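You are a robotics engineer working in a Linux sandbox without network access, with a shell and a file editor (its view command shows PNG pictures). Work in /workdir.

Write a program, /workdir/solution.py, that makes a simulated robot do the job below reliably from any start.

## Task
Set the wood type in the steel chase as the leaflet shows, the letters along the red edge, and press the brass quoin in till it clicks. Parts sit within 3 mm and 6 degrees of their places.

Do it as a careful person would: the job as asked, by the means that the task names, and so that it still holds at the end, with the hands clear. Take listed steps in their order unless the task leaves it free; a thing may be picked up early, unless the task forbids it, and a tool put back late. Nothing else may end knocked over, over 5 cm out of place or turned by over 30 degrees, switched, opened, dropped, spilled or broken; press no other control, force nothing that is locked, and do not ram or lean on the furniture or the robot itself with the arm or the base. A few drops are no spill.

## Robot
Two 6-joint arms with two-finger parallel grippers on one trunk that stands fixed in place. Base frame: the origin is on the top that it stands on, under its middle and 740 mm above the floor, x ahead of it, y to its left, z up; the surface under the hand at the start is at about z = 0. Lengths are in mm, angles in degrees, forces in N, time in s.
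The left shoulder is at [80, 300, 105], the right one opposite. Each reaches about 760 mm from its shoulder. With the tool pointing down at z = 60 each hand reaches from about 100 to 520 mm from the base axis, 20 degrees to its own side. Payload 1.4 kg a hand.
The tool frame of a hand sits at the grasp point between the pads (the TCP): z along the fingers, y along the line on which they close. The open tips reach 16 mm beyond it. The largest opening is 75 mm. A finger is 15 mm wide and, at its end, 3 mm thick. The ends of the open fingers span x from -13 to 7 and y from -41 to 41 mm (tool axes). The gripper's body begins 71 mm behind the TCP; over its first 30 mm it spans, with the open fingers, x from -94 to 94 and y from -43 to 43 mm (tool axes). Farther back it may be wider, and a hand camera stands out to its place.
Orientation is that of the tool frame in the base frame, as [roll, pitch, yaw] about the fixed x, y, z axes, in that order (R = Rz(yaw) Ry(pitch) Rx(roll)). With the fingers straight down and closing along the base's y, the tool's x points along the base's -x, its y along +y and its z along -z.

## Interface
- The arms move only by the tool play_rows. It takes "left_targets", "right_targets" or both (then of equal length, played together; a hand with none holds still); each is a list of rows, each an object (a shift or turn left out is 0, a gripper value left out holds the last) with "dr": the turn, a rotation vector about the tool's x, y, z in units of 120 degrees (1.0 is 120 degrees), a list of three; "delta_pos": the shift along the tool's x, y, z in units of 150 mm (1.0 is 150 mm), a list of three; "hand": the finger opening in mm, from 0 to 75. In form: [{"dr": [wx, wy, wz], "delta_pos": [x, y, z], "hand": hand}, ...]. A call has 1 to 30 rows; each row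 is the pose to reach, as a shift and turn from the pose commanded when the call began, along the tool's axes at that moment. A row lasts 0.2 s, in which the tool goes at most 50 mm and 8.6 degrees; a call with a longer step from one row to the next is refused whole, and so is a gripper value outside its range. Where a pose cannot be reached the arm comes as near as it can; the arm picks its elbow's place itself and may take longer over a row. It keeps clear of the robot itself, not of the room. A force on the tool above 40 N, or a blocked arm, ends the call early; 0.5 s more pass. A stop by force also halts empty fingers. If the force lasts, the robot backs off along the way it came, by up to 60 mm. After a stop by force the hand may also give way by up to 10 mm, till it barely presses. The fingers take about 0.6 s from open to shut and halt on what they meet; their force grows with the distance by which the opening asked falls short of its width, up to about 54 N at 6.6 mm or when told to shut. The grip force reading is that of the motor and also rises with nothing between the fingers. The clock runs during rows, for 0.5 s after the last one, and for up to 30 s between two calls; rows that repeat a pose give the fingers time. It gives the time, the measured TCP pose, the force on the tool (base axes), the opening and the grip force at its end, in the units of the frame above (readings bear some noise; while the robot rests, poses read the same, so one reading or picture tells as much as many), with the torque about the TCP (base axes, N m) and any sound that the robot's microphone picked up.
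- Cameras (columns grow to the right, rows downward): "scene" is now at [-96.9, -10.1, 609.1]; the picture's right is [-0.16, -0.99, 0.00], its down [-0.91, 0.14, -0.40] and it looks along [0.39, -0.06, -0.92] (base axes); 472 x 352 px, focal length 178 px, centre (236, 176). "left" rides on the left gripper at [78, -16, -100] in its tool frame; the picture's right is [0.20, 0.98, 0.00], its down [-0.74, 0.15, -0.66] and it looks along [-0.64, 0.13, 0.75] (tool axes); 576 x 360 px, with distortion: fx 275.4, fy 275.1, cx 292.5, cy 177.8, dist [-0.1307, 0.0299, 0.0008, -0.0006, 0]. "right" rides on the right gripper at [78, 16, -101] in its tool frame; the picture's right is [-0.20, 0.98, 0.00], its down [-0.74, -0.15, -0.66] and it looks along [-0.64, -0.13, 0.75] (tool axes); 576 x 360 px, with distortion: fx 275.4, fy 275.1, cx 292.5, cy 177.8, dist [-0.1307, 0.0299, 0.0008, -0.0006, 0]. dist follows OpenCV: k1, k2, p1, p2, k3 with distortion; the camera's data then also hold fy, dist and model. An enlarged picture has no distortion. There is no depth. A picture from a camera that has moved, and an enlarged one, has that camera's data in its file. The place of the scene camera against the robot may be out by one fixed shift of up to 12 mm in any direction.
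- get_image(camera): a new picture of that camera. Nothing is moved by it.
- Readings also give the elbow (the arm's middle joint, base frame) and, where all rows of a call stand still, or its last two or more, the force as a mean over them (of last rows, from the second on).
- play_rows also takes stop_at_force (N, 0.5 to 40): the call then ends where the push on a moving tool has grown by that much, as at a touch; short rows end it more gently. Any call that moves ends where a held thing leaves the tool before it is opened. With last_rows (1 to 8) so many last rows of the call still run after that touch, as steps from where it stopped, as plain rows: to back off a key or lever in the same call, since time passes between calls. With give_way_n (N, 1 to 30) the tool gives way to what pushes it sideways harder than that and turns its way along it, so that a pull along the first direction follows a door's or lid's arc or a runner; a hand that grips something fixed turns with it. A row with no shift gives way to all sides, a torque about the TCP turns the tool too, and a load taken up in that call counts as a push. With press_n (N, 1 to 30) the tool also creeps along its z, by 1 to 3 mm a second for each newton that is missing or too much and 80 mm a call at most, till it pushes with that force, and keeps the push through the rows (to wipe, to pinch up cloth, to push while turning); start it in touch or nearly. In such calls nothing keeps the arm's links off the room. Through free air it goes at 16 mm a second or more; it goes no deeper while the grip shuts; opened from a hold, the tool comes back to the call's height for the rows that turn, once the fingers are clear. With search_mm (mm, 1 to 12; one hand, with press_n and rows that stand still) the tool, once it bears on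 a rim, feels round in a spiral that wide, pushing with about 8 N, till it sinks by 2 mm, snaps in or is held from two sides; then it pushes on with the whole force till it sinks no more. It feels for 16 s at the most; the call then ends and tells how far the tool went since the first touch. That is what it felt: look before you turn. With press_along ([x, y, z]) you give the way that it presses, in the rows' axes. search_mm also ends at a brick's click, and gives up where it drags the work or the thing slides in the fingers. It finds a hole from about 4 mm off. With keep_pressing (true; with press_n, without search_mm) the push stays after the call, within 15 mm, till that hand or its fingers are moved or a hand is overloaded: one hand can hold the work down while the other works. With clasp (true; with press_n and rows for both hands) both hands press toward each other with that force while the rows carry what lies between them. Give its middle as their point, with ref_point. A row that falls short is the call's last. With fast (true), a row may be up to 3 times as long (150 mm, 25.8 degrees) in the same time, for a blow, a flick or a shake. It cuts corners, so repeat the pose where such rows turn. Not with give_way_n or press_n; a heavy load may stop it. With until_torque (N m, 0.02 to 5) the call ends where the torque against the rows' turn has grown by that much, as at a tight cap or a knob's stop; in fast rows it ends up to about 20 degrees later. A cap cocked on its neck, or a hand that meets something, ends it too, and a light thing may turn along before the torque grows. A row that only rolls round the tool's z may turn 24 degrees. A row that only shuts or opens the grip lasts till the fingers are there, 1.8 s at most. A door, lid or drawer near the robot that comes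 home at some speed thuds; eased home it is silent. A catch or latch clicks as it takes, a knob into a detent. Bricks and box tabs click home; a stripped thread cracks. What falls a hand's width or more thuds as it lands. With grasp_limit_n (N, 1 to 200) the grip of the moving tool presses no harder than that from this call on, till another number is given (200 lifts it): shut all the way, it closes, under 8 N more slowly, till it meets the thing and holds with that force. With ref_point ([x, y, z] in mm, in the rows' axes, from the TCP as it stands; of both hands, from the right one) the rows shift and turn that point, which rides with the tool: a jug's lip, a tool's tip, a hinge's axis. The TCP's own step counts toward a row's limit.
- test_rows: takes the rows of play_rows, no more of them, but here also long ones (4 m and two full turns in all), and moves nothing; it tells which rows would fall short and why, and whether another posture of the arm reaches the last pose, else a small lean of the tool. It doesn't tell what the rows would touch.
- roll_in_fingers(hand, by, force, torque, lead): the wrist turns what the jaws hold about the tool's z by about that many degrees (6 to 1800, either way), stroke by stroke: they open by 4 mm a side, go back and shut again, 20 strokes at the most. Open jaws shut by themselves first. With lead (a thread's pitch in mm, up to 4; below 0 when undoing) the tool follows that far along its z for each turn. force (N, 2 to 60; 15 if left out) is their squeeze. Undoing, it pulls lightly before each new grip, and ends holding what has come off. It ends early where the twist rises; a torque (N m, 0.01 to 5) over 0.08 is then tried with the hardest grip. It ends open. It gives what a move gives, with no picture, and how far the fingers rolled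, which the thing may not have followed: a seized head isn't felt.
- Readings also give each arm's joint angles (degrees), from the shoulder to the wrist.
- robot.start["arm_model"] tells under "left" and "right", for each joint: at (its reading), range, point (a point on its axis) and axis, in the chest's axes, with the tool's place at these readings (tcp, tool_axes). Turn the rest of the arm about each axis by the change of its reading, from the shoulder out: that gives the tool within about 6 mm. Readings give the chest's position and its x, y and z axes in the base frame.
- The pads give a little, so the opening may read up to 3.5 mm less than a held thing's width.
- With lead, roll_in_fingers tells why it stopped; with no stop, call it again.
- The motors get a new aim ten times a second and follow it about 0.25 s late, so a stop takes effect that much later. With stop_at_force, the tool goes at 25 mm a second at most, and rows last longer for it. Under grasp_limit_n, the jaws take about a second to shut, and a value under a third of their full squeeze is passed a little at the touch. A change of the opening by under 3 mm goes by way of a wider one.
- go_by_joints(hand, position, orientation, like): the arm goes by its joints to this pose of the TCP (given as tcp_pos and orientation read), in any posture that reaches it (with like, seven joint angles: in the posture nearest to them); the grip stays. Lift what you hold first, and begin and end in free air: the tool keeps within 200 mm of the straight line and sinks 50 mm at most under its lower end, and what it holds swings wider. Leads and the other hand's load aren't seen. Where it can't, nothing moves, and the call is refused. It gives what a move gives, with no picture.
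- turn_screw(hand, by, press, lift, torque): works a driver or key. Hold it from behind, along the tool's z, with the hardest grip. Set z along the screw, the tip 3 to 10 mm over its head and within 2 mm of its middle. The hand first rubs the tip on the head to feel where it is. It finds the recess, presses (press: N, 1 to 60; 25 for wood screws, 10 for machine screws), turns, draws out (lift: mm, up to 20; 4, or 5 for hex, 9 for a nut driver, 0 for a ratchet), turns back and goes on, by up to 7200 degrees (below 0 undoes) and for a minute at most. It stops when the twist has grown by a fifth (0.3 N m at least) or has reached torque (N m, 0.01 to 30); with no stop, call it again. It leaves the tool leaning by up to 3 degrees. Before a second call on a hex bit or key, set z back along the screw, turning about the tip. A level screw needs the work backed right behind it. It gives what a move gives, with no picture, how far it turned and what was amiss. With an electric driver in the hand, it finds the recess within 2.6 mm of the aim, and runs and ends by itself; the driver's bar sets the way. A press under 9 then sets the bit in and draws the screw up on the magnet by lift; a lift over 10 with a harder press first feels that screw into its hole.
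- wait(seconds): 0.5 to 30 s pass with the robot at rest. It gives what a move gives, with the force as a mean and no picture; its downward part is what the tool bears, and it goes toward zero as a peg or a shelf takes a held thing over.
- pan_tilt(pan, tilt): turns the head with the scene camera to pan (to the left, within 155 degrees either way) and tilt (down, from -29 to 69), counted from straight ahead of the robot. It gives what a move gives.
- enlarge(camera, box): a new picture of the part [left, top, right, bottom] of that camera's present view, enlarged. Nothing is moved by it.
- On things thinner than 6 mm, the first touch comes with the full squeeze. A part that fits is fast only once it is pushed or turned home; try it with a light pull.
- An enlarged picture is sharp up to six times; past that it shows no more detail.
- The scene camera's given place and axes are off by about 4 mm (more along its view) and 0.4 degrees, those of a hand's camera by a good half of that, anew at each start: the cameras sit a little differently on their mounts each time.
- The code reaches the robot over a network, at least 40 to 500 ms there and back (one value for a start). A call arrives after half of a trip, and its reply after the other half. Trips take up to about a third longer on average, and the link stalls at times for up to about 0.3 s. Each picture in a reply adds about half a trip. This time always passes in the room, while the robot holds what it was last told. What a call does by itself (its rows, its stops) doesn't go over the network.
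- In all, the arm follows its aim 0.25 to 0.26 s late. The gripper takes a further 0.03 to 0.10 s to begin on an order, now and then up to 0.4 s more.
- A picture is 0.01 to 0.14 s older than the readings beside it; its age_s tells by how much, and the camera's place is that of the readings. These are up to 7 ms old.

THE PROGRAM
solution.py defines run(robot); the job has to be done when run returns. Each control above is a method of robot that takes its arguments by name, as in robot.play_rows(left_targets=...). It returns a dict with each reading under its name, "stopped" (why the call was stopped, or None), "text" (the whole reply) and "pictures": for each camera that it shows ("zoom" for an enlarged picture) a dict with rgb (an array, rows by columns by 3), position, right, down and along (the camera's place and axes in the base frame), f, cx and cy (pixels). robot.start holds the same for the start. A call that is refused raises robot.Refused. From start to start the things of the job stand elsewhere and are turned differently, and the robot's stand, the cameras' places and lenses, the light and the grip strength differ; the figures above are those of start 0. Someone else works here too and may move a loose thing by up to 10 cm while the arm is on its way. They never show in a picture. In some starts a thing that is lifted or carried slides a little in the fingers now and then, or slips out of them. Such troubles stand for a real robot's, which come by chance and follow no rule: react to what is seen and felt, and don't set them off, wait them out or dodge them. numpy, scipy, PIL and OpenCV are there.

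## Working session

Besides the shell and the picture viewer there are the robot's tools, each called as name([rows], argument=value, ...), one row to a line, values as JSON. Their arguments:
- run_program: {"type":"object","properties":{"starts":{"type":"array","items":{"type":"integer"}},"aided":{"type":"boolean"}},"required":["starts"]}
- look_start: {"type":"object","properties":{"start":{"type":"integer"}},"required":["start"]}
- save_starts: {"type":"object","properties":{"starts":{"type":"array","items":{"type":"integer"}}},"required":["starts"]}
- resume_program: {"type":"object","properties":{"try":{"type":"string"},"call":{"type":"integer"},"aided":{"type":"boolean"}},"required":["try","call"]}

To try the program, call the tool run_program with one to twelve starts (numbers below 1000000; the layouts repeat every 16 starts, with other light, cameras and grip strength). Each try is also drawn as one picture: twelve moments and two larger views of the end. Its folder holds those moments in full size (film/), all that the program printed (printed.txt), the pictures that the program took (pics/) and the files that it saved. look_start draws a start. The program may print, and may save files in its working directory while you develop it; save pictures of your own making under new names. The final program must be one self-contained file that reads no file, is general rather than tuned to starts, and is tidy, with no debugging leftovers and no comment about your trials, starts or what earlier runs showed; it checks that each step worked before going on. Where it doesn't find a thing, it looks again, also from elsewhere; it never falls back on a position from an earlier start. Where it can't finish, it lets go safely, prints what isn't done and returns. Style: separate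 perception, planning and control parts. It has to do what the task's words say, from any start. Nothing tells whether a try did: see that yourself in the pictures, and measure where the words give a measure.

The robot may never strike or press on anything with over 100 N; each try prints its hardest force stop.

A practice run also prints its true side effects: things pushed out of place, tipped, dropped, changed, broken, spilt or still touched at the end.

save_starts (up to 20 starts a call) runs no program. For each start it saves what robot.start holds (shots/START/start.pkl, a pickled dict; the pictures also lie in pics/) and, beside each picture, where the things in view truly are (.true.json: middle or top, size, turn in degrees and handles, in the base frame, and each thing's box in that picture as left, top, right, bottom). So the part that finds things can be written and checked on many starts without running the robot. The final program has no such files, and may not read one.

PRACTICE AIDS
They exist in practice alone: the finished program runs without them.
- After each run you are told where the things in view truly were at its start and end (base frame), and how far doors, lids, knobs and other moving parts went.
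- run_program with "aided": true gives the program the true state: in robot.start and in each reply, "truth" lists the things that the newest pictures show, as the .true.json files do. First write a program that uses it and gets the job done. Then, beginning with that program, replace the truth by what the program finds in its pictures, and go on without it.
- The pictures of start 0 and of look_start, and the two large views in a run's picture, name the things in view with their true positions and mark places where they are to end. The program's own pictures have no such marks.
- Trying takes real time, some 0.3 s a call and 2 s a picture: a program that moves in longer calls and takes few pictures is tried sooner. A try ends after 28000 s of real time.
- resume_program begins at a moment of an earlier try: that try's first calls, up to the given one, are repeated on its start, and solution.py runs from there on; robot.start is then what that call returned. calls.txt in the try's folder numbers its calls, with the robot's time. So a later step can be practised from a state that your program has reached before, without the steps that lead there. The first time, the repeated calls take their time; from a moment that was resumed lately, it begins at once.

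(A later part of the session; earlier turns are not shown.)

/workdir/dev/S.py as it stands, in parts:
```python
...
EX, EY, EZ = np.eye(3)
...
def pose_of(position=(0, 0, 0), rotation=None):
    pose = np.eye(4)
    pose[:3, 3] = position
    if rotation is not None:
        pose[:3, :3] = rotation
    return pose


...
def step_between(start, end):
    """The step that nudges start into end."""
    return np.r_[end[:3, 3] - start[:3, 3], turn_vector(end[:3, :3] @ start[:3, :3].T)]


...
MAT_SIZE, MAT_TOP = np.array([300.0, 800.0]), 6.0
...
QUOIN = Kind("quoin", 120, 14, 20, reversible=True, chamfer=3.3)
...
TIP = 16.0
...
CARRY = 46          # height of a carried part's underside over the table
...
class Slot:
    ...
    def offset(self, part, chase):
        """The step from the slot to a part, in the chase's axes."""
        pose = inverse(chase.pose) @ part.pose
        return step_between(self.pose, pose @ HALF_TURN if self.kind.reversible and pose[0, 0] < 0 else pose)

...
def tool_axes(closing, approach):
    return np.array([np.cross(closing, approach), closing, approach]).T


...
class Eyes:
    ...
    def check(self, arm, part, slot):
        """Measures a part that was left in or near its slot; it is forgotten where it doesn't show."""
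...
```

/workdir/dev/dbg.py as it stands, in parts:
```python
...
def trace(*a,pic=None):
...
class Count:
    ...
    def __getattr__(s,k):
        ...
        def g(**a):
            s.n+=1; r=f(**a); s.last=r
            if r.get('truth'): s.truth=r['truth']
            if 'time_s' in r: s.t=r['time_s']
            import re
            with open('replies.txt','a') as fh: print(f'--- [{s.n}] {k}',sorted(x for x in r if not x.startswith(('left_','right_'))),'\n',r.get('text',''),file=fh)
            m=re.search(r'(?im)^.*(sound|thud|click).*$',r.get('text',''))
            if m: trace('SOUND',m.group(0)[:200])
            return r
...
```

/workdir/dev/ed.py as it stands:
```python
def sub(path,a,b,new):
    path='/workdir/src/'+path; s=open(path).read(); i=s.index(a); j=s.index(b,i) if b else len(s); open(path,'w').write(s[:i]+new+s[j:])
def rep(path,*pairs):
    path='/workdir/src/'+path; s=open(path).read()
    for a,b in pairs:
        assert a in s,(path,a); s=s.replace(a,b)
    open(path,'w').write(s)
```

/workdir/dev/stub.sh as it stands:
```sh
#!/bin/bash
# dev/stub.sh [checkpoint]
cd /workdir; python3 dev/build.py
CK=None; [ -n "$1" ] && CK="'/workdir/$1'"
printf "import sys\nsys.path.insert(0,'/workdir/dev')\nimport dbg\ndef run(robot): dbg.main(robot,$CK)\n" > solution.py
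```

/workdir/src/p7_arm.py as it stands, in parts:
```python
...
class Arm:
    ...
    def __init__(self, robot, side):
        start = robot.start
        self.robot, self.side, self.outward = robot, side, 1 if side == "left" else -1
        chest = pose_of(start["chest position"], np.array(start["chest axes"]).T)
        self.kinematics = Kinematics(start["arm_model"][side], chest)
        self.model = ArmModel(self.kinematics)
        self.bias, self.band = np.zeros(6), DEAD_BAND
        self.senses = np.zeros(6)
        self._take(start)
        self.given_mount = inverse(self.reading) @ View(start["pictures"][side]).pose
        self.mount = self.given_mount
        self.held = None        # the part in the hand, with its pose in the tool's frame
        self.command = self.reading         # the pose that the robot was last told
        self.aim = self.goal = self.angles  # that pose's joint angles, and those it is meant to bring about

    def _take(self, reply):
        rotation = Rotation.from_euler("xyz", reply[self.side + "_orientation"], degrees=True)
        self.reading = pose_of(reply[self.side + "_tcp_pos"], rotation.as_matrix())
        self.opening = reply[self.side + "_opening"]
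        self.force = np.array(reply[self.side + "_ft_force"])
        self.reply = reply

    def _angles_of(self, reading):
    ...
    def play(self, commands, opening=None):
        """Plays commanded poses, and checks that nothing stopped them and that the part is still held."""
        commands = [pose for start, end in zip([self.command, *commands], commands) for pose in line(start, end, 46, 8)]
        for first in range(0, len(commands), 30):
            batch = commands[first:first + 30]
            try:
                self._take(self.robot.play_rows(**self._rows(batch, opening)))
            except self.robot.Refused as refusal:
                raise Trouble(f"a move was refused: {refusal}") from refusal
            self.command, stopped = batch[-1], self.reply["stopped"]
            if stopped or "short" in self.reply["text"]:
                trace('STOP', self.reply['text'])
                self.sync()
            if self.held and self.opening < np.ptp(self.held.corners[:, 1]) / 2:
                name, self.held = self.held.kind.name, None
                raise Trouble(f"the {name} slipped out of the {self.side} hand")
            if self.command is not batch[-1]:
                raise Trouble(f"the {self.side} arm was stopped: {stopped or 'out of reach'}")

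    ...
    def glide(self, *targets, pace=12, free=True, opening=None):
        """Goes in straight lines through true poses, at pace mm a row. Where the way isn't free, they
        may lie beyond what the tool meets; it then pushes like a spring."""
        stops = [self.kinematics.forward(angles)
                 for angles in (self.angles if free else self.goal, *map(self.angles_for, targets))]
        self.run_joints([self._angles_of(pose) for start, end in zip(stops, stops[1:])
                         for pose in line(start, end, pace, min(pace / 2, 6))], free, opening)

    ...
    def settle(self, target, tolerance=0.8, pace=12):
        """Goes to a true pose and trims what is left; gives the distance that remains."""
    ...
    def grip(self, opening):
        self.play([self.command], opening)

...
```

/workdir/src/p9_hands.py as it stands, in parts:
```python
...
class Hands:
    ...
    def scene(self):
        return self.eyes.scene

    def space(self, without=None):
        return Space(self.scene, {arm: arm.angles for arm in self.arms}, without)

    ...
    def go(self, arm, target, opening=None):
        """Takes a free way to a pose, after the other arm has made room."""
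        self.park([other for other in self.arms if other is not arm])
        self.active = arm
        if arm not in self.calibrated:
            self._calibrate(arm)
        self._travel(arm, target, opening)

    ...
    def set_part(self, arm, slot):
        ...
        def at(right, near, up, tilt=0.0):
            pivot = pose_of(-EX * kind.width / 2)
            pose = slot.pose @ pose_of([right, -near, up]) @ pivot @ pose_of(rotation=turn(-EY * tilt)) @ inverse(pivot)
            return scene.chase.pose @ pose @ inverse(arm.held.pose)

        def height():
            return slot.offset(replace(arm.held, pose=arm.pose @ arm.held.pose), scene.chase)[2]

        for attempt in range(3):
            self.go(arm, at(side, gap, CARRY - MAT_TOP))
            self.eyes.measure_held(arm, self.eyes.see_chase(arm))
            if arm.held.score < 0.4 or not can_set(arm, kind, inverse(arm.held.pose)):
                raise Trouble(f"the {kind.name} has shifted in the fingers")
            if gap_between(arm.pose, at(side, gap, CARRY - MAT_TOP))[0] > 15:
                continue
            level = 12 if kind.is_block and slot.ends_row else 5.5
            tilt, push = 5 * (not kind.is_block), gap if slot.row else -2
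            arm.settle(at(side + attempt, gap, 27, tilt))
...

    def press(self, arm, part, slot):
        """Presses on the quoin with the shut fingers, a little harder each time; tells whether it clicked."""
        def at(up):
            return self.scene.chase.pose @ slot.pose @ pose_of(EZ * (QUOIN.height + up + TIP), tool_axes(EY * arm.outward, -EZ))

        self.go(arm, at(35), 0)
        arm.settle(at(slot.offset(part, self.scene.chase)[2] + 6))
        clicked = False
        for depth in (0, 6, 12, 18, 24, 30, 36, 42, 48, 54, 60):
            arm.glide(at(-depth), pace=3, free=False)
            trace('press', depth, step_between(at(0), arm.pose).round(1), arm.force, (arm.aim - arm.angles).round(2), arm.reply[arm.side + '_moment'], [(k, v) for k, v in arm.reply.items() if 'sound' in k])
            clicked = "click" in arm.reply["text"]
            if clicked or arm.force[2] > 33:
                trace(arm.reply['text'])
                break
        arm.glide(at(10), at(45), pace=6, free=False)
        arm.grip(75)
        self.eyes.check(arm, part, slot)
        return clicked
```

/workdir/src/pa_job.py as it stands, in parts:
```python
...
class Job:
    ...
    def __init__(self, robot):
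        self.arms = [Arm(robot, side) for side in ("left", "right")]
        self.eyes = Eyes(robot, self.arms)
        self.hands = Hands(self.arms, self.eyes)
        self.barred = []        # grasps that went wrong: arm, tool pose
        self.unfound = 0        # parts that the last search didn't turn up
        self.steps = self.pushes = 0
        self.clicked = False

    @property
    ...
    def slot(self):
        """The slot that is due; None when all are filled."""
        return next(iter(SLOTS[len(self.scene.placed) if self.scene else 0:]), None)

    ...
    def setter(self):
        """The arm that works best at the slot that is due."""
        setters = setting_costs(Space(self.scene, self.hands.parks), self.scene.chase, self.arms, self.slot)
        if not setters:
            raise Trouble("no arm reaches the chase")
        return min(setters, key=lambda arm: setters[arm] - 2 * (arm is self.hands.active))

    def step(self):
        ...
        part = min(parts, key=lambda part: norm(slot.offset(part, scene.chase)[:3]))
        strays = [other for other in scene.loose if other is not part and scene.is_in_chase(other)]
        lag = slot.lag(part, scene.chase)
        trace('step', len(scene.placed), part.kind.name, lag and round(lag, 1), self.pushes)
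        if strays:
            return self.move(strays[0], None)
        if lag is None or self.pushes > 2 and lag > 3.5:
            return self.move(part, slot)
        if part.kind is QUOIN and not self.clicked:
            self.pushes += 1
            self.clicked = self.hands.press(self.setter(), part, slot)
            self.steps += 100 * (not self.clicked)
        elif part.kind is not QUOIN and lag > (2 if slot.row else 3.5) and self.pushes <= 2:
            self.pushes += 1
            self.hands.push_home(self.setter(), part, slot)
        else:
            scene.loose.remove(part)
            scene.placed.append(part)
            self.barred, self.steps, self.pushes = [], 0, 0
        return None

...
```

```bash
cd /workdir; cat dev/ed.py; grep -m3 -B1 -A0 -n heard runs/019_start3/replies.txt | cut -c1-250; tail -1 runs/016_start3/printed.txt; cat src/p4_scene.py src/p5_kinematics.py
```

```text
def sub(path,a,b,new):
    path='/workdir/src/'+path; s=open(path).read(); i=s.index(a); j=s.index(b,i) if b else len(s); open(path,'w').write(s[:i]+new+s[j:])
def rep(path,*pairs):
    path='/workdir/src/'+path; s=open(path).read()
    for a,b in pairs:
        assert a in s,(path,a); s=s.replace(a,b)
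    open(path,'w').write(s)
134-head pan, tilt: [6.3, 60.1]
135:--- [486] play_rows ['chest axes', 'chest position', 'head pan, tilt', 'heard', "left joints allow a turn about the tool's z of", 'pictures', 'stopped', 'text', 'time_s'] 
--
158-head pan, tilt: [6.3, 60.1]
159:heard: snap
calls 1037 cpu 92
@dataclass
class Scene:
    """All that is known of the table."""
    mat: Mat
    chase: Thing = None
    loose: list = field(default_factory=list)       # parts that lie about
    placed: list = field(default_factory=list)      # parts that are set, in the forme's order

    @property
    def things(self):
        return [self.chase, *self.loose, *self.placed] if self.chase else self.loose

    @property
    def ground(self):
        return Ground(self.mat, [self.chase, *self.placed] if self.chase else [])

    @property
    def leaflet_foot(self):
        return self.mat.pose[0, 3] + MAT_SIZE[0] / 2 + LEAFLET_GAP

    @property
    def unset_kinds(self):
        return list(dict.fromkeys(PARTS[len(self.placed):]))

    @property
    def missing(self):
        """The kinds of the parts that are neither set nor known to lie anywhere."""
        return list((Counter(PARTS) - Counter(part.kind for part in self.loose + self.placed)).elements())

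    def around(self, thing):
        return [other for other in self.things if other is not thing]

    def admits(self, part):
        """Whether a sighting is good enough to go by, and isn't of a thing already known."""
        return part.score > 0.4 and all(other.distance(part.middle) > 1 for other in self.things)

    def is_in_chase(self, part):
        corners = apply(inverse(self.chase.pose), part.kind.edges.at(part.pose).points)
        return (np.abs(corners[:, :2]) < CHASE.high[:2] - 3).all(1).any()

    def move_chase(self, chase):
        """Takes in a new pose of the chase; the type in it goes along."""
        for part in self.placed:
            part.pose = chase.pose @ inverse(self.chase.pose) @ part.pose
        self.chase = chase

    def review(self, top, view):
        """Forgets the parts that have left this view, and finds those that are new in it."""
        self.loose = [part for part in self.loose if not is_gone(view, part, self.around(part))]
        find_parts(top, view, self)

    def take_in(self, top):
        """The same for a wide top view, in which the chase is looked for too."""
        chase = find_chase(top)
        if chase and (not self.chase or np.greater(gap_between(chase.pose, self.chase.pose), (4, 3)).any()):
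            self.move_chase(chase)
        if self.chase:
            self.review(top, top)


def anchor(view, scene, expected, doubt):
    """Shifts a located view by whole grid cells till the scene shows where it is known to be, weighed
    against the expected place of its eye and that one's covariance. Tells whether it is beyond doubt."""
    if np.trace(doubt) < 2.5 ** 2 and norm((view.eye - expected)[:2]) < 3.5:
        return True
    cells, scale = 5, 0.5
    middle = view.on_level(view.size * [0.5, 0.35], MAT_TOP)[:2].clip(view.eye[:2] - 200, view.eye[:2] + 200)
    top = top_view([view], middle - 160, middle + 160, MAT_TOP, scale)
    step = round(GRID * scale)
    drawn = np.full(top.size[::-1] + 2 * cells * step, -1, np.float32)
    outlines = [(scene.mat.corners, 1)]
    for points, value in outlines + [(thing.corners, -1) for thing in scene.things]:
        pixels = np.round(top.project(points)).astype(np.int32) + cells * step
        cv2.fillConvexPoly(drawn, cv2.convexHull(pixels), value)
    seen = np.float32(np.where(top.blue, 1, -1) * top.clear)
    agreement = cv2.matchTemplate(drawn, seen, cv2.TM_CCORR)[::step, ::step].ravel()
    shifts = GRID * np.array(list(itertools.product(range(cells, -cells - 1, -1), repeat=2))) @ scene.mat.pose[:3, :2].T
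    misses = (view.eye + shifts - expected)[:, :2]
    surprise = ((misses @ np.linalg.inv(2 * doubt + 4 * np.eye(2))) * misses).sum(1)
    merits = agreement / 40 - surprise / 2
    view.pose = shifted(view.pose, shifts[merits.argmax()])
    return np.diff(np.sort(merits)[-2:])[0] > 4
# ======================================================================================
# Planning: the arm's kinematics
# ======================================================================================

JOINTS = [0, 1, 3, 4, 5, 6]     # of the seven that are reported, the third never moves


class Trouble(Exception):
    """A step didn't go as planned."""


class Kinematics:
    """A base turn, three parallel joints, and a wrist whose two axes cross."""

    def __init__(self, model, chest):
        self.home_angles = np.array(model["at"])[JOINTS]
        self.limits = np.array(model["range"])[JOINTS]
        self.points = apply(chest, np.array(model["point"])[JOINTS])
        self.axes = unit(np.array(model["axis"])[JOINTS] @ chest[:3, :3].T)
        tool_axes = Rotation.from_matrix(np.array(model["tool_axes"]).T).as_matrix()
        self.home = chest @ pose_of(model["tcp"], tool_axes)
        self.wrist = self.points[5] + self.axes[5] * ((self.points[4] - self.points[5]) @ self.axes[5])

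    def chain(self, angles):
        """The tool's pose, and each joint's point and axis."""
        moved, points, axes = np.eye(4), [], []
        for point, axis, angle in zip(self.points, self.axes, angles - self.home_angles):
            points.append(apply(moved, point))
            axes.append(moved[:3, :3] @ axis)
            rotation = turn(axis * angle)
            moved = moved @ pose_of(point - rotation @ point, rotation)
        return moved @ self.home, np.array(points), np.array(axes)

    def forward(self, angles):
        return self.chain(angles)[0]

    def jacobian(self, angles):
        """The tool's step for a degree of each joint."""
        tool, points, axes = self.chain(angles)
        return np.vstack([np.radians(np.cross(axes, tool[:3, 3] - points)).T, axes.T])

    def folded(self, heading):
        """Joint angles with the hand drawn in to the base, and the base turned to this heading."""
        position = self.points[0] * [1, 1, 0] + turn(EZ * heading) @ [190, 0, 135]
        return self.solve(pose_of(position, upright(180 + heading)))

    def bones(self, angles):
        """The arm and its hand as rods with round ends: start, end, radius."""
        tool, (base, shoulder, elbow, bend, sway, _), axes = self.chain(angles)
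        over = unit(np.cross(bend - elbow, axes[2]))
        hand = apply(tool, [[-44, 0, -165], [-44, 0, -105], [70, 0, -108], [-62, -30, -88], [-62, 30, -88],
                            [-12, -44, -55], [-12, 44, -55], [0, -40, 8], [0, 40, 8]])
        return [(base * [1, 1, 0], base * [1, 1, 0] + 60 * EZ, 42), (shoulder, shoulder, 50), (shoulder, elbow, 42),
                (elbow, elbow + 50 * over + 0.25 * (bend - elbow), 52), (elbow + 45 * over, bend, 42),
                (bend, sway, 46), (hand[0], hand[1], 42), (hand[1], hand[2], 30), (hand[3], hand[4], 32),
                (hand[5], hand[6], 24), (hand[5], hand[7], 12), (hand[6], hand[8], 12)]

    def balls(self, angles):
        """The same as a string of balls: centre, radius, and whether it is one of the outer links."""
        return np.array([[*(start + (end - start) * share), radius, 3 <= index <= 6]
                         for index, (start, end, radius) in enumerate(self.bones(angles))
                         for share in np.linspace(0, 1, int(norm(end - start) / 45) + 2)])

    def base_gap(self, angles, points):
        """How far points of the hand keep from the arm's own foot and shoulder."""
        points = points - self.points[0] * [1, 1, 0]
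        shoulder = turn(EZ * angles[0]) @ [12, 0, self.points[1, 2]]
        to_foot = norm(np.maximum(np.c_[norm(points[:, :2], axis=1) - 40, points[:, 2] - 62], 0), axis=1)
        return min(to_foot.min(), norm(points - shoulder, axis=1).min() - 64)

    def solve(self, tool):
        """The elbow-up joint angles for a tool pose, limits aside; None beyond the arm's length."""
        (base, shoulder, elbow, bend, _, _), (up, side, _, _, sway, roll) = self.points, self.axes
        motion = tool @ inverse(self.home)
        wrist = apply(motion, self.wrist)
        heading = angle_about(up, self.wrist - base, wrist - base)
        back = turn(-up * heading)
        wrist, rest = base + back @ (wrist - base), back @ motion[:3, :3]
        level = np.cross(sway, side)
        sideways = np.clip(side @ rest @ roll, -1, 1)
        swayed = side * sideways + level * np.sign(level @ roll) * math.sqrt(1 - sideways ** 2)
        swing, pitch = angle_about(sway, roll, swayed), angle_about(side, swayed, rest @ roll)
        spin = angle_about(roll, side, turn(-sway * swing) @ turn(-side * pitch) @ rest @ side)
        reach = wrist - turn(side * pitch) @ (self.wrist - bend) - shoulder
        upper, lower = elbow - shoulder, bend - elbow
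        cosine = (reach @ reach - upper @ upper - lower @ lower) / (2 * norm(upper) * norm(lower))
        if abs(cosine) > 1:
            return None
        fold = math.degrees(math.acos(cosine)) - angle_about(side, upper, lower)
        lift = angle_about(side, upper + turn(side * fold) @ lower, reach)
        angles = self.home_angles + [heading, lift, fold, pitch - lift - fold, swing, spin]
        return (angles + 180) % 360 - 180

    def room(self, angles):
        """Degrees left to the nearest joint limit, or to an arm too straight or folded to be steady."""
        if angles is None:
            return -180
        return min((angles - self.limits[:, 0]).min(), (self.limits[:, 1] - angles).min(),
                   angles[2] - 22, 170 - angles[2])

    def sweep(self, start, end):
        """Joint angles, a row apart, of a swing in which the tool's height changes evenly."""
        heights = self.forward(start)[2, 3], self.forward(end)[2, 3]
        probes = [self.forward(start + (end - start) * k / 8) for k in range(9)]
        rates = np.max([gap_between(a, b) for a, b in zip(probes, probes[1:])], 0) * 8
        count = math.ceil(max(rates[0] / 36, rates[1] / 6.3, 1))
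        path = []
        for share in np.interp(np.arange(1, count + 3), [0, 2, count, count + 2], [0, 1 / count, 1 - 1 / count, 1]) \
                if count > 2 else np.arange(1, count + 1) / count:
            angles = start + (end - start) * share
            tool = self.forward(angles)
            tool[2, 3] = heights[0] + (heights[1] - heights[0]) * share
            level = self.solve(tool)
            path.append(angles if level is None else level)
        return path
```

```bash
cd /workdir; cat src/p3_things.py
```

```text
# ======================================================================================
# Perception: finding things and measuring their poses
# ======================================================================================

LEVEL = 20      # the height at which top views show things where they are


@dataclass(eq=False)
class Thing:
    """A thing where it was last seen."""
    kind: Kind
    pose: np.ndarray
    score: float = 0.0      # how well it matched its picture, up to 1

    @property
    def middle(self):
        return apply(self.pose, self.kind.middle)

    @property
    def corners(self):
        return apply(self.pose, box_corners(self.kind.low, self.kind.high))

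    @property
    def tilt(self):
        return math.degrees(math.acos(np.clip(self.pose[2, 2], -1, 1)))

    @property
    def is_sure(self):
        return self.score > (0.72 if self.kind.is_block else 0.6)

    def distance(self, points):
        """How far points lie outside it; below 0 inside."""
        local = apply(inverse(self.pose), points)
        beyond = np.array([np.maximum(low - local, local - high) for low, high in self.kind.solids])
        return (norm(np.maximum(beyond, 0), axis=-1) + np.minimum(beyond.max(-1), 0)).min(0)


@dataclass
class Ground:
    """What parts rest on: the table, the mat, and level things on it."""
    mat: Mat
    supports: list = field(default_factory=list)

    def height(self, points):
        heights = np.where(self.mat.inset(points) > 0, MAT_TOP, 0.0)
        if self.supports and self.supports[0].distance(points).min() < 40:
            for thing in self.supports:
                local = apply(inverse(thing.pose), points)[..., :2]
                for low, high in thing.kind.solids:
                    over = ((local > low[:2] + 1) & (local < high[:2] - 1)).all(-1)
                    heights = np.maximum(heights, over * (thing.pose[2, 3] + high[2] + RELIEF * thing.kind.is_block))
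        return heights

    def slopes_near(self, spot, reach):
        """The directions in which a part near this spot may lean."""
        if self.supports and self.supports[0].distance(spot * [1, 1, 0] + MAT_TOP * EZ) < reach - 8:
            return [sign * axis for sign in (1, -1) for axis in self.supports[0].pose[:3, :2].T]
        return self.mat.borders_near(spot, reach)

    def underside(self, kind, pose):
        """The outline of the face that a thing lies on, and which of its points are corners."""
        axis = np.abs(pose[2, :3]).argmax()
        corners = box_corners(kind.low, kind.high - EZ * RELIEF * (kind.is_block and axis != 2))
        face = corners[corners[:, axis] == corners[(corners @ pose[2, :3]).argmin(), axis]][[0, 1, 3, 2]]
        shares = np.arange(0, 1, 1 / 160)[:, None, None]
        outline = (face + shares * (np.roll(face, -1, 0) - face)).transpose(1, 0, 2).reshape(-1, 3)
        return apply(pose, outline), np.arange(len(outline)) % 160 == 0

    def rested(self, kind, pose):
        """The pose raised or lowered till the thing touches the ground."""
        outline, _ = self.underside(kind, pose)
        return shifted(pose, EZ * (self.height(outline) - outline[:, 2]).max())

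    def settled(self, kind, pose):
        """The pose tipped till the thing's middle can sink no lower, and whether its ground is uneven."""
        for _ in range(3):
            outline, corner = self.underside(kind, pose)
            heights, middle = self.height(outline), apply(pose, kind.middle)
            if np.ptp(heights) == 0:
                up = pose[:3, np.abs(pose[2, :3]).argmax()]
                rotation = turn_onto(up * np.sign(up[2]), EZ) @ pose[:3, :3]
                return self.rested(kind, pose_of(middle - rotation @ kind.middle, rotation)), False
            used = corner | (heights != np.roll(heights, 1)) | (heights != np.roll(heights, -1))
            levers = np.c_[np.ones(used.sum()), (outline[used] - middle)[:, :2]]
            rise, along_x, along_y = linprog([1, 0, 0], -levers, (outline[:, 2] - heights)[used],
                                             bounds=[(None, None), (-0.3, 0.3), (-0.3, 0.3)]).x
            rotation = turn(np.degrees([along_y, -along_x, 0])) @ pose[:3, :3]
            pose = pose_of(middle + rise * EZ - rotation @ kind.middle, rotation)
            if math.hypot(along_x, along_y) < 0.02:
                break
        return pose, True


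def is_behind(eye, points, low, high):
    """Which points lie behind a box as seen from the eye."""
    ways = points - eye
    shares = (np.array([low, high])[:, None] - eye) / np.where(ways == 0, 1e-9, ways)
    return shares.min(0).max(-1) < np.minimum(shares.max(0).min(-1), 1 - 0.7 / norm(ways, axis=-1))


def unhidden(view, points, others):
    """Which points none of these things hides."""
    seen = np.ones(len(points), bool)
    for other in others:
        if norm(other.middle - points.mean(0)) < other.kind.width / 2 + np.ptp(points, axis=0).max() / 2 + 45:
            for low, high in other.kind.solids:
                seen &= ~is_behind(apply(inverse(other.pose), view.eye), apply(inverse(other.pose), points), low, high)
    return seen


def edges_in(view, kind, pose, others=()):
    """The edges of a thing that face the eye and that no other thing hides."""
    edges = kind.edges.at(pose)
    turned_to = edges.facing(view.eye).max(1) > np.where(edges.inked, 0.25, 0.04)
    return edges.only(turned_to & unhidden(view, edges.points, others))


def edge_pixels(view, edges):
    """Where edges lie in the picture, and their normals; on a glyph these point out of the ink."""
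    pixels = view.project(edges.points)
    along = unit(view.project(edges.points + 0.1 * edges.tangents) - pixels)
    return pixels, along[:, ::-1] * [-1, 1]


def find_edges(view, edges, reach):
    """For each edge point: how many pixels along its normal the picture's edge lies, and its strength."""
    pixels, normals = edge_pixels(view, edges)
    count = math.ceil(4 * reach) + 4
    offsets = np.arange(-count, count + 1) / 2
    track = pixels[:, None] + offsets[:, None] * normals[:, None]
    tones = sample(view.tones, track)
    steps = tones[:, 2:] - tones[:, :-2]
    strength = np.where(edges.inked[:, None], np.maximum(steps[..., 0], 0), norm(steps, axis=2))
    inner = strength[:, 2:-2]
    peaks = (inner >= strength[:, 1:-3]) & (inner >= strength[:, 3:-1])
    merit = peaks * inner / (inner + 0.08) * np.exp(-(offsets[3:-3] / reach) ** 2 / 2)
    rows, best = np.arange(len(pixels))[:, None], merit.argmax(1)[:, None]
    colours = sample(view.colours, track)[rows, best + np.arange(7)]
    change = colours[:, -1] - colours[:, 0]
    shares = ((colours - colours[:, :1]) * change[:, None]).sum(2) / ((change ** 2).sum(1, keepdims=True) + 1e-3)
    found = offsets[best[:, 0] + 3] + np.clip((0.5 - shares).sum(1) / 2, -1, 1)
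    strength = (peaks * inner)[rows, best][:, 0] * view.shows(pixels + found[:, None] * normals)
    return found, strength / (strength + 0.03), pixels, normals


def fit(view, kind, pose, doubts, reach=2.5, others=(), ground=None):
    """Fits a pose to the picture. It is held to the given one within doubts (mm, degrees, or their
    information matrix), or to one of rest where a ground is given. reach is the search in mm."""
    expected, scale = pose, view.scale(pose[:3, 3])
    for width in np.maximum(reach * scale * np.array([1, 0.8, 0.6, 0.45, 0.3, 0.2, 0.15]), 1):
        edges = edges_in(view, kind, pose, others)
        if len(edges.points) < 10:
            break
        found, weights, pixels, normals = find_edges(view, edges, width)
        gradient = np.stack([((view.project(edges.points + 0.1 * axis) - pixels) * normals).sum(1) * 10
                             for axis in np.eye(3)], 1)
        slope = np.c_[gradient, np.radians(np.cross(edges.points - pose[:3, 3], gradient))]
        if ground:
            expected, uneven = ground.settled(kind, pose)
            lean = 0.6 if kind.is_block else 0.25
            doubts = [3, 3, 0.3, lean, lean, 5] if uneven else [3, 3, 0.05, 0.1, 0.1, 5]
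        prior, step = doubts if np.ndim(doubts) == 2 else spread(doubts), np.zeros(6)
        for _ in range(3):
            weighted = slope.T * weights / (1 + ((found - slope @ step) / (0.7 * width)) ** 2) ** 2
            step = np.linalg.solve(weighted @ slope + prior, weighted @ found + prior @ step_between(pose, expected))
        pose = nudged(pose, step)
    return Thing(kind, pose, match(view, kind, pose, others))


def fit_resting(view, kind, pose, ground, others=(), reach=2.5):
    """Fits a thing that lies still."""
    return fit(view, kind, ground.settled(kind, pose)[0], None, reach, others, ground)


def fit_in_chase(view, part, home, others):
    """Fits a part that was left on the chase's floor near the pose home, or that rides on something there."""
    x, y, _ = apply(inverse(home), part.pose[:3, 3])
    starts = [home @ pose_of([x, near, 0]) for near in (y, y - 2.5, y + 2.5)]
    flat = max((fit(view, part.kind, start, [3, 3, 0.1, 0.2, 0.2, 4], 1.5, others) for start in starts),
               key=lambda thing: thing.score)
    raised = max((fit(view, part.kind, start, [3, 3, 4, 6, 6, 4], 2.5, others)
                  for start in (flat.pose, part.pose, shifted(flat.pose, 5 * EZ))), key=lambda thing: thing.score)
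    trace('   flat/raised', round(flat.score, 2), round(raised.score, 2), step_between(flat.pose, raised.pose).round(1))
    return raised if raised.score > flat.score + 0.08 and flat.score < (0.85 if part.kind.is_block else 0.52) else flat


def fit_held(view, kind, tool, expected):
    """Fits a part in the fingers. A picture says little of depth, so the part is taken to be as
    expected unless it has plainly slid or swung."""
    axes = np.kron(np.eye(2), tool[:3, :3])
    doubts = axes @ spread([4, 0.5, 4, 1, 8, 1]) @ axes.T
    seen = fit(view, kind, expected, doubts, 2)
    if not seen.is_sure:
        pinch = tool @ pose_of(EZ * (TIP - 4))
        starts = [shifted(nudged(pinch, np.r_[0, 0, 0, swing * tool[:3, 1]]) @ inverse(pinch) @ expected, -sink * EZ)
                  for swing in (0, -10, 10, -22, 22, -38, 38) for sink in (0, 4, 8)]
        seen = max([seen] + [fit(view, kind, start, doubts, 2) for start in starts], key=lambda thing: thing.score)
    slide = seen.middle - apply(expected, kind.middle)
    across = slide @ unit(np.cross(seen.middle - view.eye, tool[:3, 1]))
    swing = step_between(expected, seen.pose)[3:] @ tool[:3, 1]
    moved = abs(across) > (1.8 if kind.is_block else 3.2) or abs(swing) > 3.5
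    trace('fit_held', round(seen.score, 2), (slide @ tool[:3, :3]).round(1), 'across', round(across, 1), 'swing', round(swing, 1))
    return seen if seen.score > 0.4 and moved else Thing(kind, expected, seen.score)


def glyph_match(view, kind, pose, others=()):
    """Correlation of the glyph with the picture, and the share of the face that it rests on."""
    points, ink = kind.face
    eye = apply(inverse(pose), view.eye)
    if unit(eye - EZ * kind.height)[2] < 0.2:
        return 0.0, 0.0
    behind = points + (points - eye) * RELIEF / (eye[2] - kind.height)
    world = apply(pose, points)
    pixels = view.project(world)
    used = ((np.abs(behind[..., :2]) < kind.high[:2] - 0.5).all(2) | (ink > 0.5)) & view.shows(pixels)
    used &= unhidden(view, world.reshape(-1, 3), others).reshape(used.shape)
    if used.mean() < 0.3:
        return 0.0, 0.0
    ink = cv2.GaussianBlur(ink, (0, 0), 1.6 / view.scale(pose[:3, 3]))[used]
    warmth = sample(view.tones[..., 0], pixels)[used]
    ink, warmth = ink - ink.mean(), warmth - warmth.mean()
    return -np.mean(ink * warmth) / (ink.std() + 1e-3) / math.hypot(warmth.std(), 0.035), used.mean()


def body_match(view, kind, pose, others):
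    """The share of a thing's outline that is filled with its colour."""
    high = np.r_[kind.high[:2], kind.body]
    raster = np.array(list(itertools.product(*(np.linspace(a + 1.2, b - 1.2, n)
                                               for a, b, n in zip(kind.low, high, (12, 4, 4))))))
    points = apply(pose, raster)
    pixels = view.project(points)[None]
    shown = view.shows(pixels[0]) & unhidden(view, points, others)
    warmth, _, purple = sample(view.tones, pixels)[0][shown].T
    if kind is STRIP:
        fitting = (purple + 0.06 * warmth > 0) & (warmth > 0.1) & (purple < 0.25)
    elif kind is QUOIN:
        fitting = (purple + 0.2 * warmth < 0.02) & (warmth > -0.2)
    else:
        fitting = (warmth > -0.2) & ((purple > -0.26) & (purple < 0.25) | (kind is CHASE))
        if kind.is_block and np.sum(warmth > 0.3) < 0.12 * len(warmth):
            return 0.0
    return min(fitting.mean() / 0.9, 1) if shown.mean() > 0.25 else 0.0


def match(view, kind, pose, others=()):
    """How well a pose explains the picture: near 1 for the right one, under 0.5 for most others."""
    edges = edges_in(view, kind, pose, others)
    edges = edges.only(~edges.inked & view.shows(view.project(edges.points)))
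    if len(edges.points) < 15:
        return 0.0
    tolerance = max(1.0, 0.5 * view.scale(pose[:3, 3]))
    found, weights, _, _ = find_edges(view, edges, 1.5 * tolerance)
    score = np.average(weights * np.exp(-(found / tolerance) ** 2 / 2), weights=np.where(edges.facing(view.eye).min(1) > 0, 0.4, 1))
    if kind.is_block:
        glyph, share = glyph_match(view, kind, pose, others)
        score = 0.3 * score + 0.7 * glyph if share else 0.8 * score
    return score * body_match(view, kind, pose, others) ** 2


class Finder:
    """Tries out poses of things about a spot of a top view."""

    STEP = 2        # pixels between the places tried
    BORDER = 110

    def __init__(self, top, ground):
        self.top, self.ground = top, ground
        off_mat = cv2.dilate((~top.blue).astype(np.uint8), np.ones((3, 3))) * top.clear
        across, down = (cv2.Sobel(top.tones, cv2.CV_32F, dx, 1 - dx, scale=1 / 8) * off_mat[..., None] for dx in (1, 0))
        xx, yy, xy = (across ** 2).sum(2), (down ** 2).sum(2), (across * down).sum(2)
        plain = self._responses(np.sqrt(xx + yy), np.arctan2(2 * xy, xx - yy) / 2, 8, 0.025)
        inked = self._responses(np.hypot(across[..., 0], down[..., 0]), np.arctan2(down[..., 0], across[..., 0]), 16, 0.04)
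        self.responses = np.pad(np.array(plain + inked), [(0, 0)] + [(self.BORDER, self.BORDER)] * 2)

    def _responses(self, strength, angle, count, half):
        strength, bins = (strength ** 2 / (strength ** 2 + half ** 2)).astype(np.float32), np.round(angle * 8 / np.pi) % count
        near = [cv2.dilate(strength * (bins == k), np.ones((3, 3)))[::self.STEP, ::self.STEP] for k in range(count)]
        wide = [np.maximum(near[k], 0.75 * np.maximum(near[k - 1], near[(k + 1) % count])) for k in range(count)]
        return [cv2.GaussianBlur(each, (0, 0), 0.6) - 0.25 * np.mean(near, 0) for each in wide]

    def slide(self, kind, pose, reach):
        """The best merit of a pose shifted sideways by up to reach, and that pose."""
        edges = edges_in(self.top, kind, pose)
        edges = edges.only(slice(None, None, len(edges.points) // 110 + 1))
        pixels, normals = edge_pixels(self.top, edges)
        bins = np.round(np.arctan2(normals[:, 1], normals[:, 0]) * 8 / np.pi).astype(int)
        mm = self.STEP / self.top.scale(EZ * LEVEL)
        half = round(reach / mm)
        windows = np.lib.stride_tricks.sliding_window_view(self.responses, (2 * half + 1,) * 2, (1, 2))
        columns, rows = np.clip(np.round(pixels / self.STEP).astype(int) + self.BORDER - half, 0, np.array(windows.shape[2:0:-1]) - 1).T
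        merits = windows[np.where(edges.inked, 8 + bins % 16, bins % 8), rows, columns].mean(0)
        place = np.array(np.unravel_index(merits.argmax(), merits.shape))
        return merits.max(), shifted(pose, np.r_[(half - place) * mm, 0])

    def stances(self, kind, spot, fallen):
        """The ways in which a thing may rest near a spot: flat, or leaning on an edge."""
        sides = [np.eye(3)]
        if fallen:
            sides = [turn(90 * axis) for axis in (EX, -EX, EY, -EY, 2 * EX)] if kind.is_block else [turn(90 * EX)]
        leans = [np.eye(3)]
        for outward in self.ground.slopes_near(spot, max(kind.width, kind.depth) / 2 + 14):
            leans += [turn(np.cross(EZ, outward) * angle) for angle in ((12, 21, 30) if kind.is_block else (5,))]
        step = 4 if not kind.is_block else 9 if kind is WORD else 12
        for side, lean, yaw in itertools.product(sides, leans, range(0, 180 if kind.reversible else 360, step)):
            rotation = lean @ turn(EZ * yaw) @ side
            yield pose_of(np.r_[spot[:2], 0] - rotation @ kind.middle, rotation)

    def guesses(self, kind, spot, fallen, count):
        """The most promising poses of a thing that covers this spot."""
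        tried, heights = [], self.ground.height(spot + [[0, 0, 0], *(BALL[::3] * 12)])
        heights = [heights[0], heights.min()]
        for pose in self.stances(kind, spot, fallen):
            lowest = (pose[2, :3] * np.array([kind.low, kind.high])).min(0).sum() + pose[2, 3]
            flat = np.abs(pose[2, :3]).max() > 0.999
            pose[2, 3] += heights[0 if flat else 1] - lowest
            tried.append(self.slide(kind, pose, max(16, kind.width * 0.45)))
        return [pose for _, pose in sorted(tried, key=lambda each: -each[0])[:count]]


def odd_spots(top, scene):
    """Which pixels of a top view may show a part: they stand out from the mat, the table or the chase."""
    places = top.on_level(np.dstack(np.meshgrid(*map(np.arange, top.size))), MAT_TOP)
    inset, (warmth, _, purple) = scene.mat.inset(places), np.moveaxis(top.tones, 2, 0)
    grey = np.uint8((np.abs(warmth) < 0.24) & (inset < -3) | ~top.clear)
    _, patches, sizes, _ = cv2.connectedComponentsWithStats(cv2.morphologyEx(grey, cv2.MORPH_OPEN, np.ones((5, 5))))
    robot = cv2.dilate(np.uint8((patches > 0) & (sizes[patches, cv2.CC_STAT_AREA] > 2000)), np.ones((11, 11))) > 0
    table = (inset < -4) & ~robot & (warmth > 0.25)
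    warm_near = cv2.blur(np.float32((warmth > 0.3) & (purple < 0.25) & (inset > 1.5)), (31, 31)) > 0.08
    odd = (inset > 1.5) & ~top.blue & warm_near & (purple < 0.25)
    if table.sum() > 500:
        departure = norm((top.tones - np.median(top.tones[table], 0)) / [0.22, 0.2, 0.07], axis=2)
        sharp = norm(cv2.morphologyEx(top.tones, cv2.MORPH_GRADIENT, np.ones((3, 3))), axis=2) > 0.1
        near_sharp = cv2.dilate(np.uint8(sharp & (inset < -4) & ~robot), np.ones((13, 13))) > 0
        odd |= (inset < -2.5) & (departure > 1) & near_sharp & ~robot & (places[..., 0] < scene.leaflet_foot - 6)
    if scene.chase:
        odd &= (scene.chase.distance(places) > 8) | (warmth > 0.3)
    return cv2.morphologyEx(np.uint8(odd & top.clear), cv2.MORPH_OPEN, np.ones((3, 3)))


def identify(finder, view, spot, kinds, others):
    """The thing that best explains what lies at a spot."""
    found = []
    for fallen in (False, True):
        for kind in kinds:
            found += [fit_resting(view, kind, pose, finder.ground, others) for pose in finder.guesses(kind, spot, fallen, 2)]
        best = max(found, key=lambda thing: thing.score - 0.1 * (thing.tilt > 135) - 0.03 * (thing.tilt > 45))
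        if not 0.2 < best.score < 0.62:
            break
    return best


def find_parts(top, view, scene):
    """Adds the parts in a top view that aren't known yet; they are measured in the view it was made of."""
    odd, scale, finder = odd_spots(top, scene), top.scale(EZ * LEVEL), None

    def strike_out(points, margin):
        hull = cv2.convexHull(np.clip(top.project(points), -9000, 9000).astype(np.int32))
        cv2.fillConvexPoly(odd, hull, 0)
        cv2.polylines(odd, [hull], True, 0, round(2 * margin * scale))

    for part in scene.loose + scene.placed:
        strike_out(part.corners, 5)
    for _ in range(30):
        mass = cv2.GaussianBlur(odd.astype(np.float32), (0, 0), 6 * scale)
        if mass.max() < 0.17 or not scene.unset_kinds:
            break
        finder = finder or Finder(top, scene.ground)
        spot = top.on_level(np.unravel_index(mass.argmax(), mass.shape)[::-1], LEVEL)
        best = identify(finder, view, spot, scene.unset_kinds, scene.things)
        trace('seed', spot.round(), round(mass.max(), 2), best.kind.name, round(best.score, 2), best.middle.round(), round(best.tilt))
        if scene.admits(best):
            scene.loose.append(best)
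            strike_out(best.corners, 5)
        strike_out(spot + 8 * BALL, 3)


def is_gone(view, part, others):
    """Whether the view plainly shows that a part isn't where it was."""
    shown = view.shows(view.project(part.corners)) & (part.corners @ view.pose[:3, 2] > view.eye @ view.pose[:3, 2])
    if not shown.all() or view.scale(part.middle) < 0.9 or unit(view.eye - part.middle)[2] < 0.6:
        return False
    return fit(view, part.kind, part.pose, [2, 2, 1, 2, 2, 3], 2.5, others).score < min(0.3, 0.6 * part.score)


def find_chase(top):
    """The chase, found by its red edge."""
    red = np.uint8((top.tones[..., 2] > 0.3) & top.clear)
    found = []
    for outline in cv2.findContours(red, cv2.RETR_EXTERNAL, cv2.CHAIN_APPROX_NONE)[0]:
        middle, sides, angle = cv2.minAreaRect(top.on_level(outline[:, 0], MAT_TOP + WALL)[:, :2].astype(np.float32))
        if max(sides) > 100:
            for yaw in angle + 90 * (sides[1] > sides[0]) + np.array([0, 180]):
                pose = pose_of([*middle, MAT_TOP], turn(EZ * yaw)) @ pose_of(-EY * (OPENING[1] / 2 + 5.5))
                found.append(fit(top, CHASE, pose, [20, 20, 0.01, 0.01, 0.01, 20], 3))
    return max((chase for chase in found if chase.score > 0.45), key=lambda chase: chase.score, default=None)
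```

```bash
cd /workdir; python3 - <<'E'
import sys; sys.path.insert(0,'dev')
from ed import *
rep('p7_arm.py',
("        self.senses = np.zeros(6)\n        self._take(start)","        self.senses = np.zeros(6)\n        self.heard = []         # the sounds during this arm's moves\n        self._take(start)"),
("        self.reply = reply\n","        self.heard.append(reply.get(\"heard\") or \"\")\n        self.reply = reply\n"))
rep('p9_hands.py',
("    def space(self, without=None):","    @property\n    def clicked(self):\n        \"\"\"Whether a click was heard since the last part was brought to the chase.\"\"\"\n        return any(\"snap\" in sound or \"click\" in sound for arm in self.arms for sound in arm.heard)\n\n    def space(self, without=None):"),
("        for attempt in range(3):\n            self.go(arm, at(side, gap, CARRY - MAT_TOP))","        for each in self.arms:\n            each.heard = []\n        for attempt in range(3):\n            self.go(arm, at(side, gap, CARRY - MAT_TOP))"))
sub('p9_hands.py',"    def press(self",None,'''    def press(self, arm, part, slot):
        """Presses on the quoin with the shut fingers, harder and harder till it clicks."""
        def at(up):
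            return self.scene.chase.pose @ slot.pose @ pose_of(EZ * (QUOIN.height + up + TIP), tool_axes(EY * arm.outward, -EZ))

        self.go(arm, at(35), 0)
        arm.settle(at(slot.offset(part, self.scene.chase)[2] + 6))
        for depth in range(0, 49, 8):
            arm.glide(at(-depth), pace=3, free=False)
            trace('press', depth, step_between(at(0), arm.pose).round(1), arm.force)
            if self.clicked or arm.force[2] > 25:
                break
        arm.glide(at(10), at(45), pace=6, free=False)
        arm.grip(75)
        self.eyes.check(arm, part, slot)
''')
rep('pa_job.py',
("        self.clicked = False\n",""),
('''        if part.kind is QUOIN and not self.clicked:
            self.pushes += 1
            self.clicked = self.hands.press(self.setter(), part, slot)
            self.steps += 100 * (not self.clicked)
''','''        if part.kind is QUOIN and not self.hands.clicked:
            self.pushes += 1
            self.steps += 6
            self.hands.press(self.setter(), part, slot)
'''))
s=open('dev/dbg.py').read()
s=s.replace("(sound|thud|click)","(heard)")
s=s.replace("            with open('replies.txt','a') as fh: print(f'--- [{s.n}] {k}',sorted(x for x in r if not x.startswith(('left_','right_'))),'\\n',r.get('text',''),file=fh)\n","")
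open('dev/dbg.py','w').write(s)
rep('p7_arm.py',("trace('STOP', self.reply['text'])","trace('STOP', self.reply['text'].split('tilt')[-1][-200:], self.opening, self.reading[:3, 3].round())"))
E
dev/stub.sh; cat solution.py; grep -n replies dev/dbg.py
```

```text
import sys
sys.path.insert(0,'/workdir/dev')
import dbg
def run(robot): dbg.main(robot,None)
```

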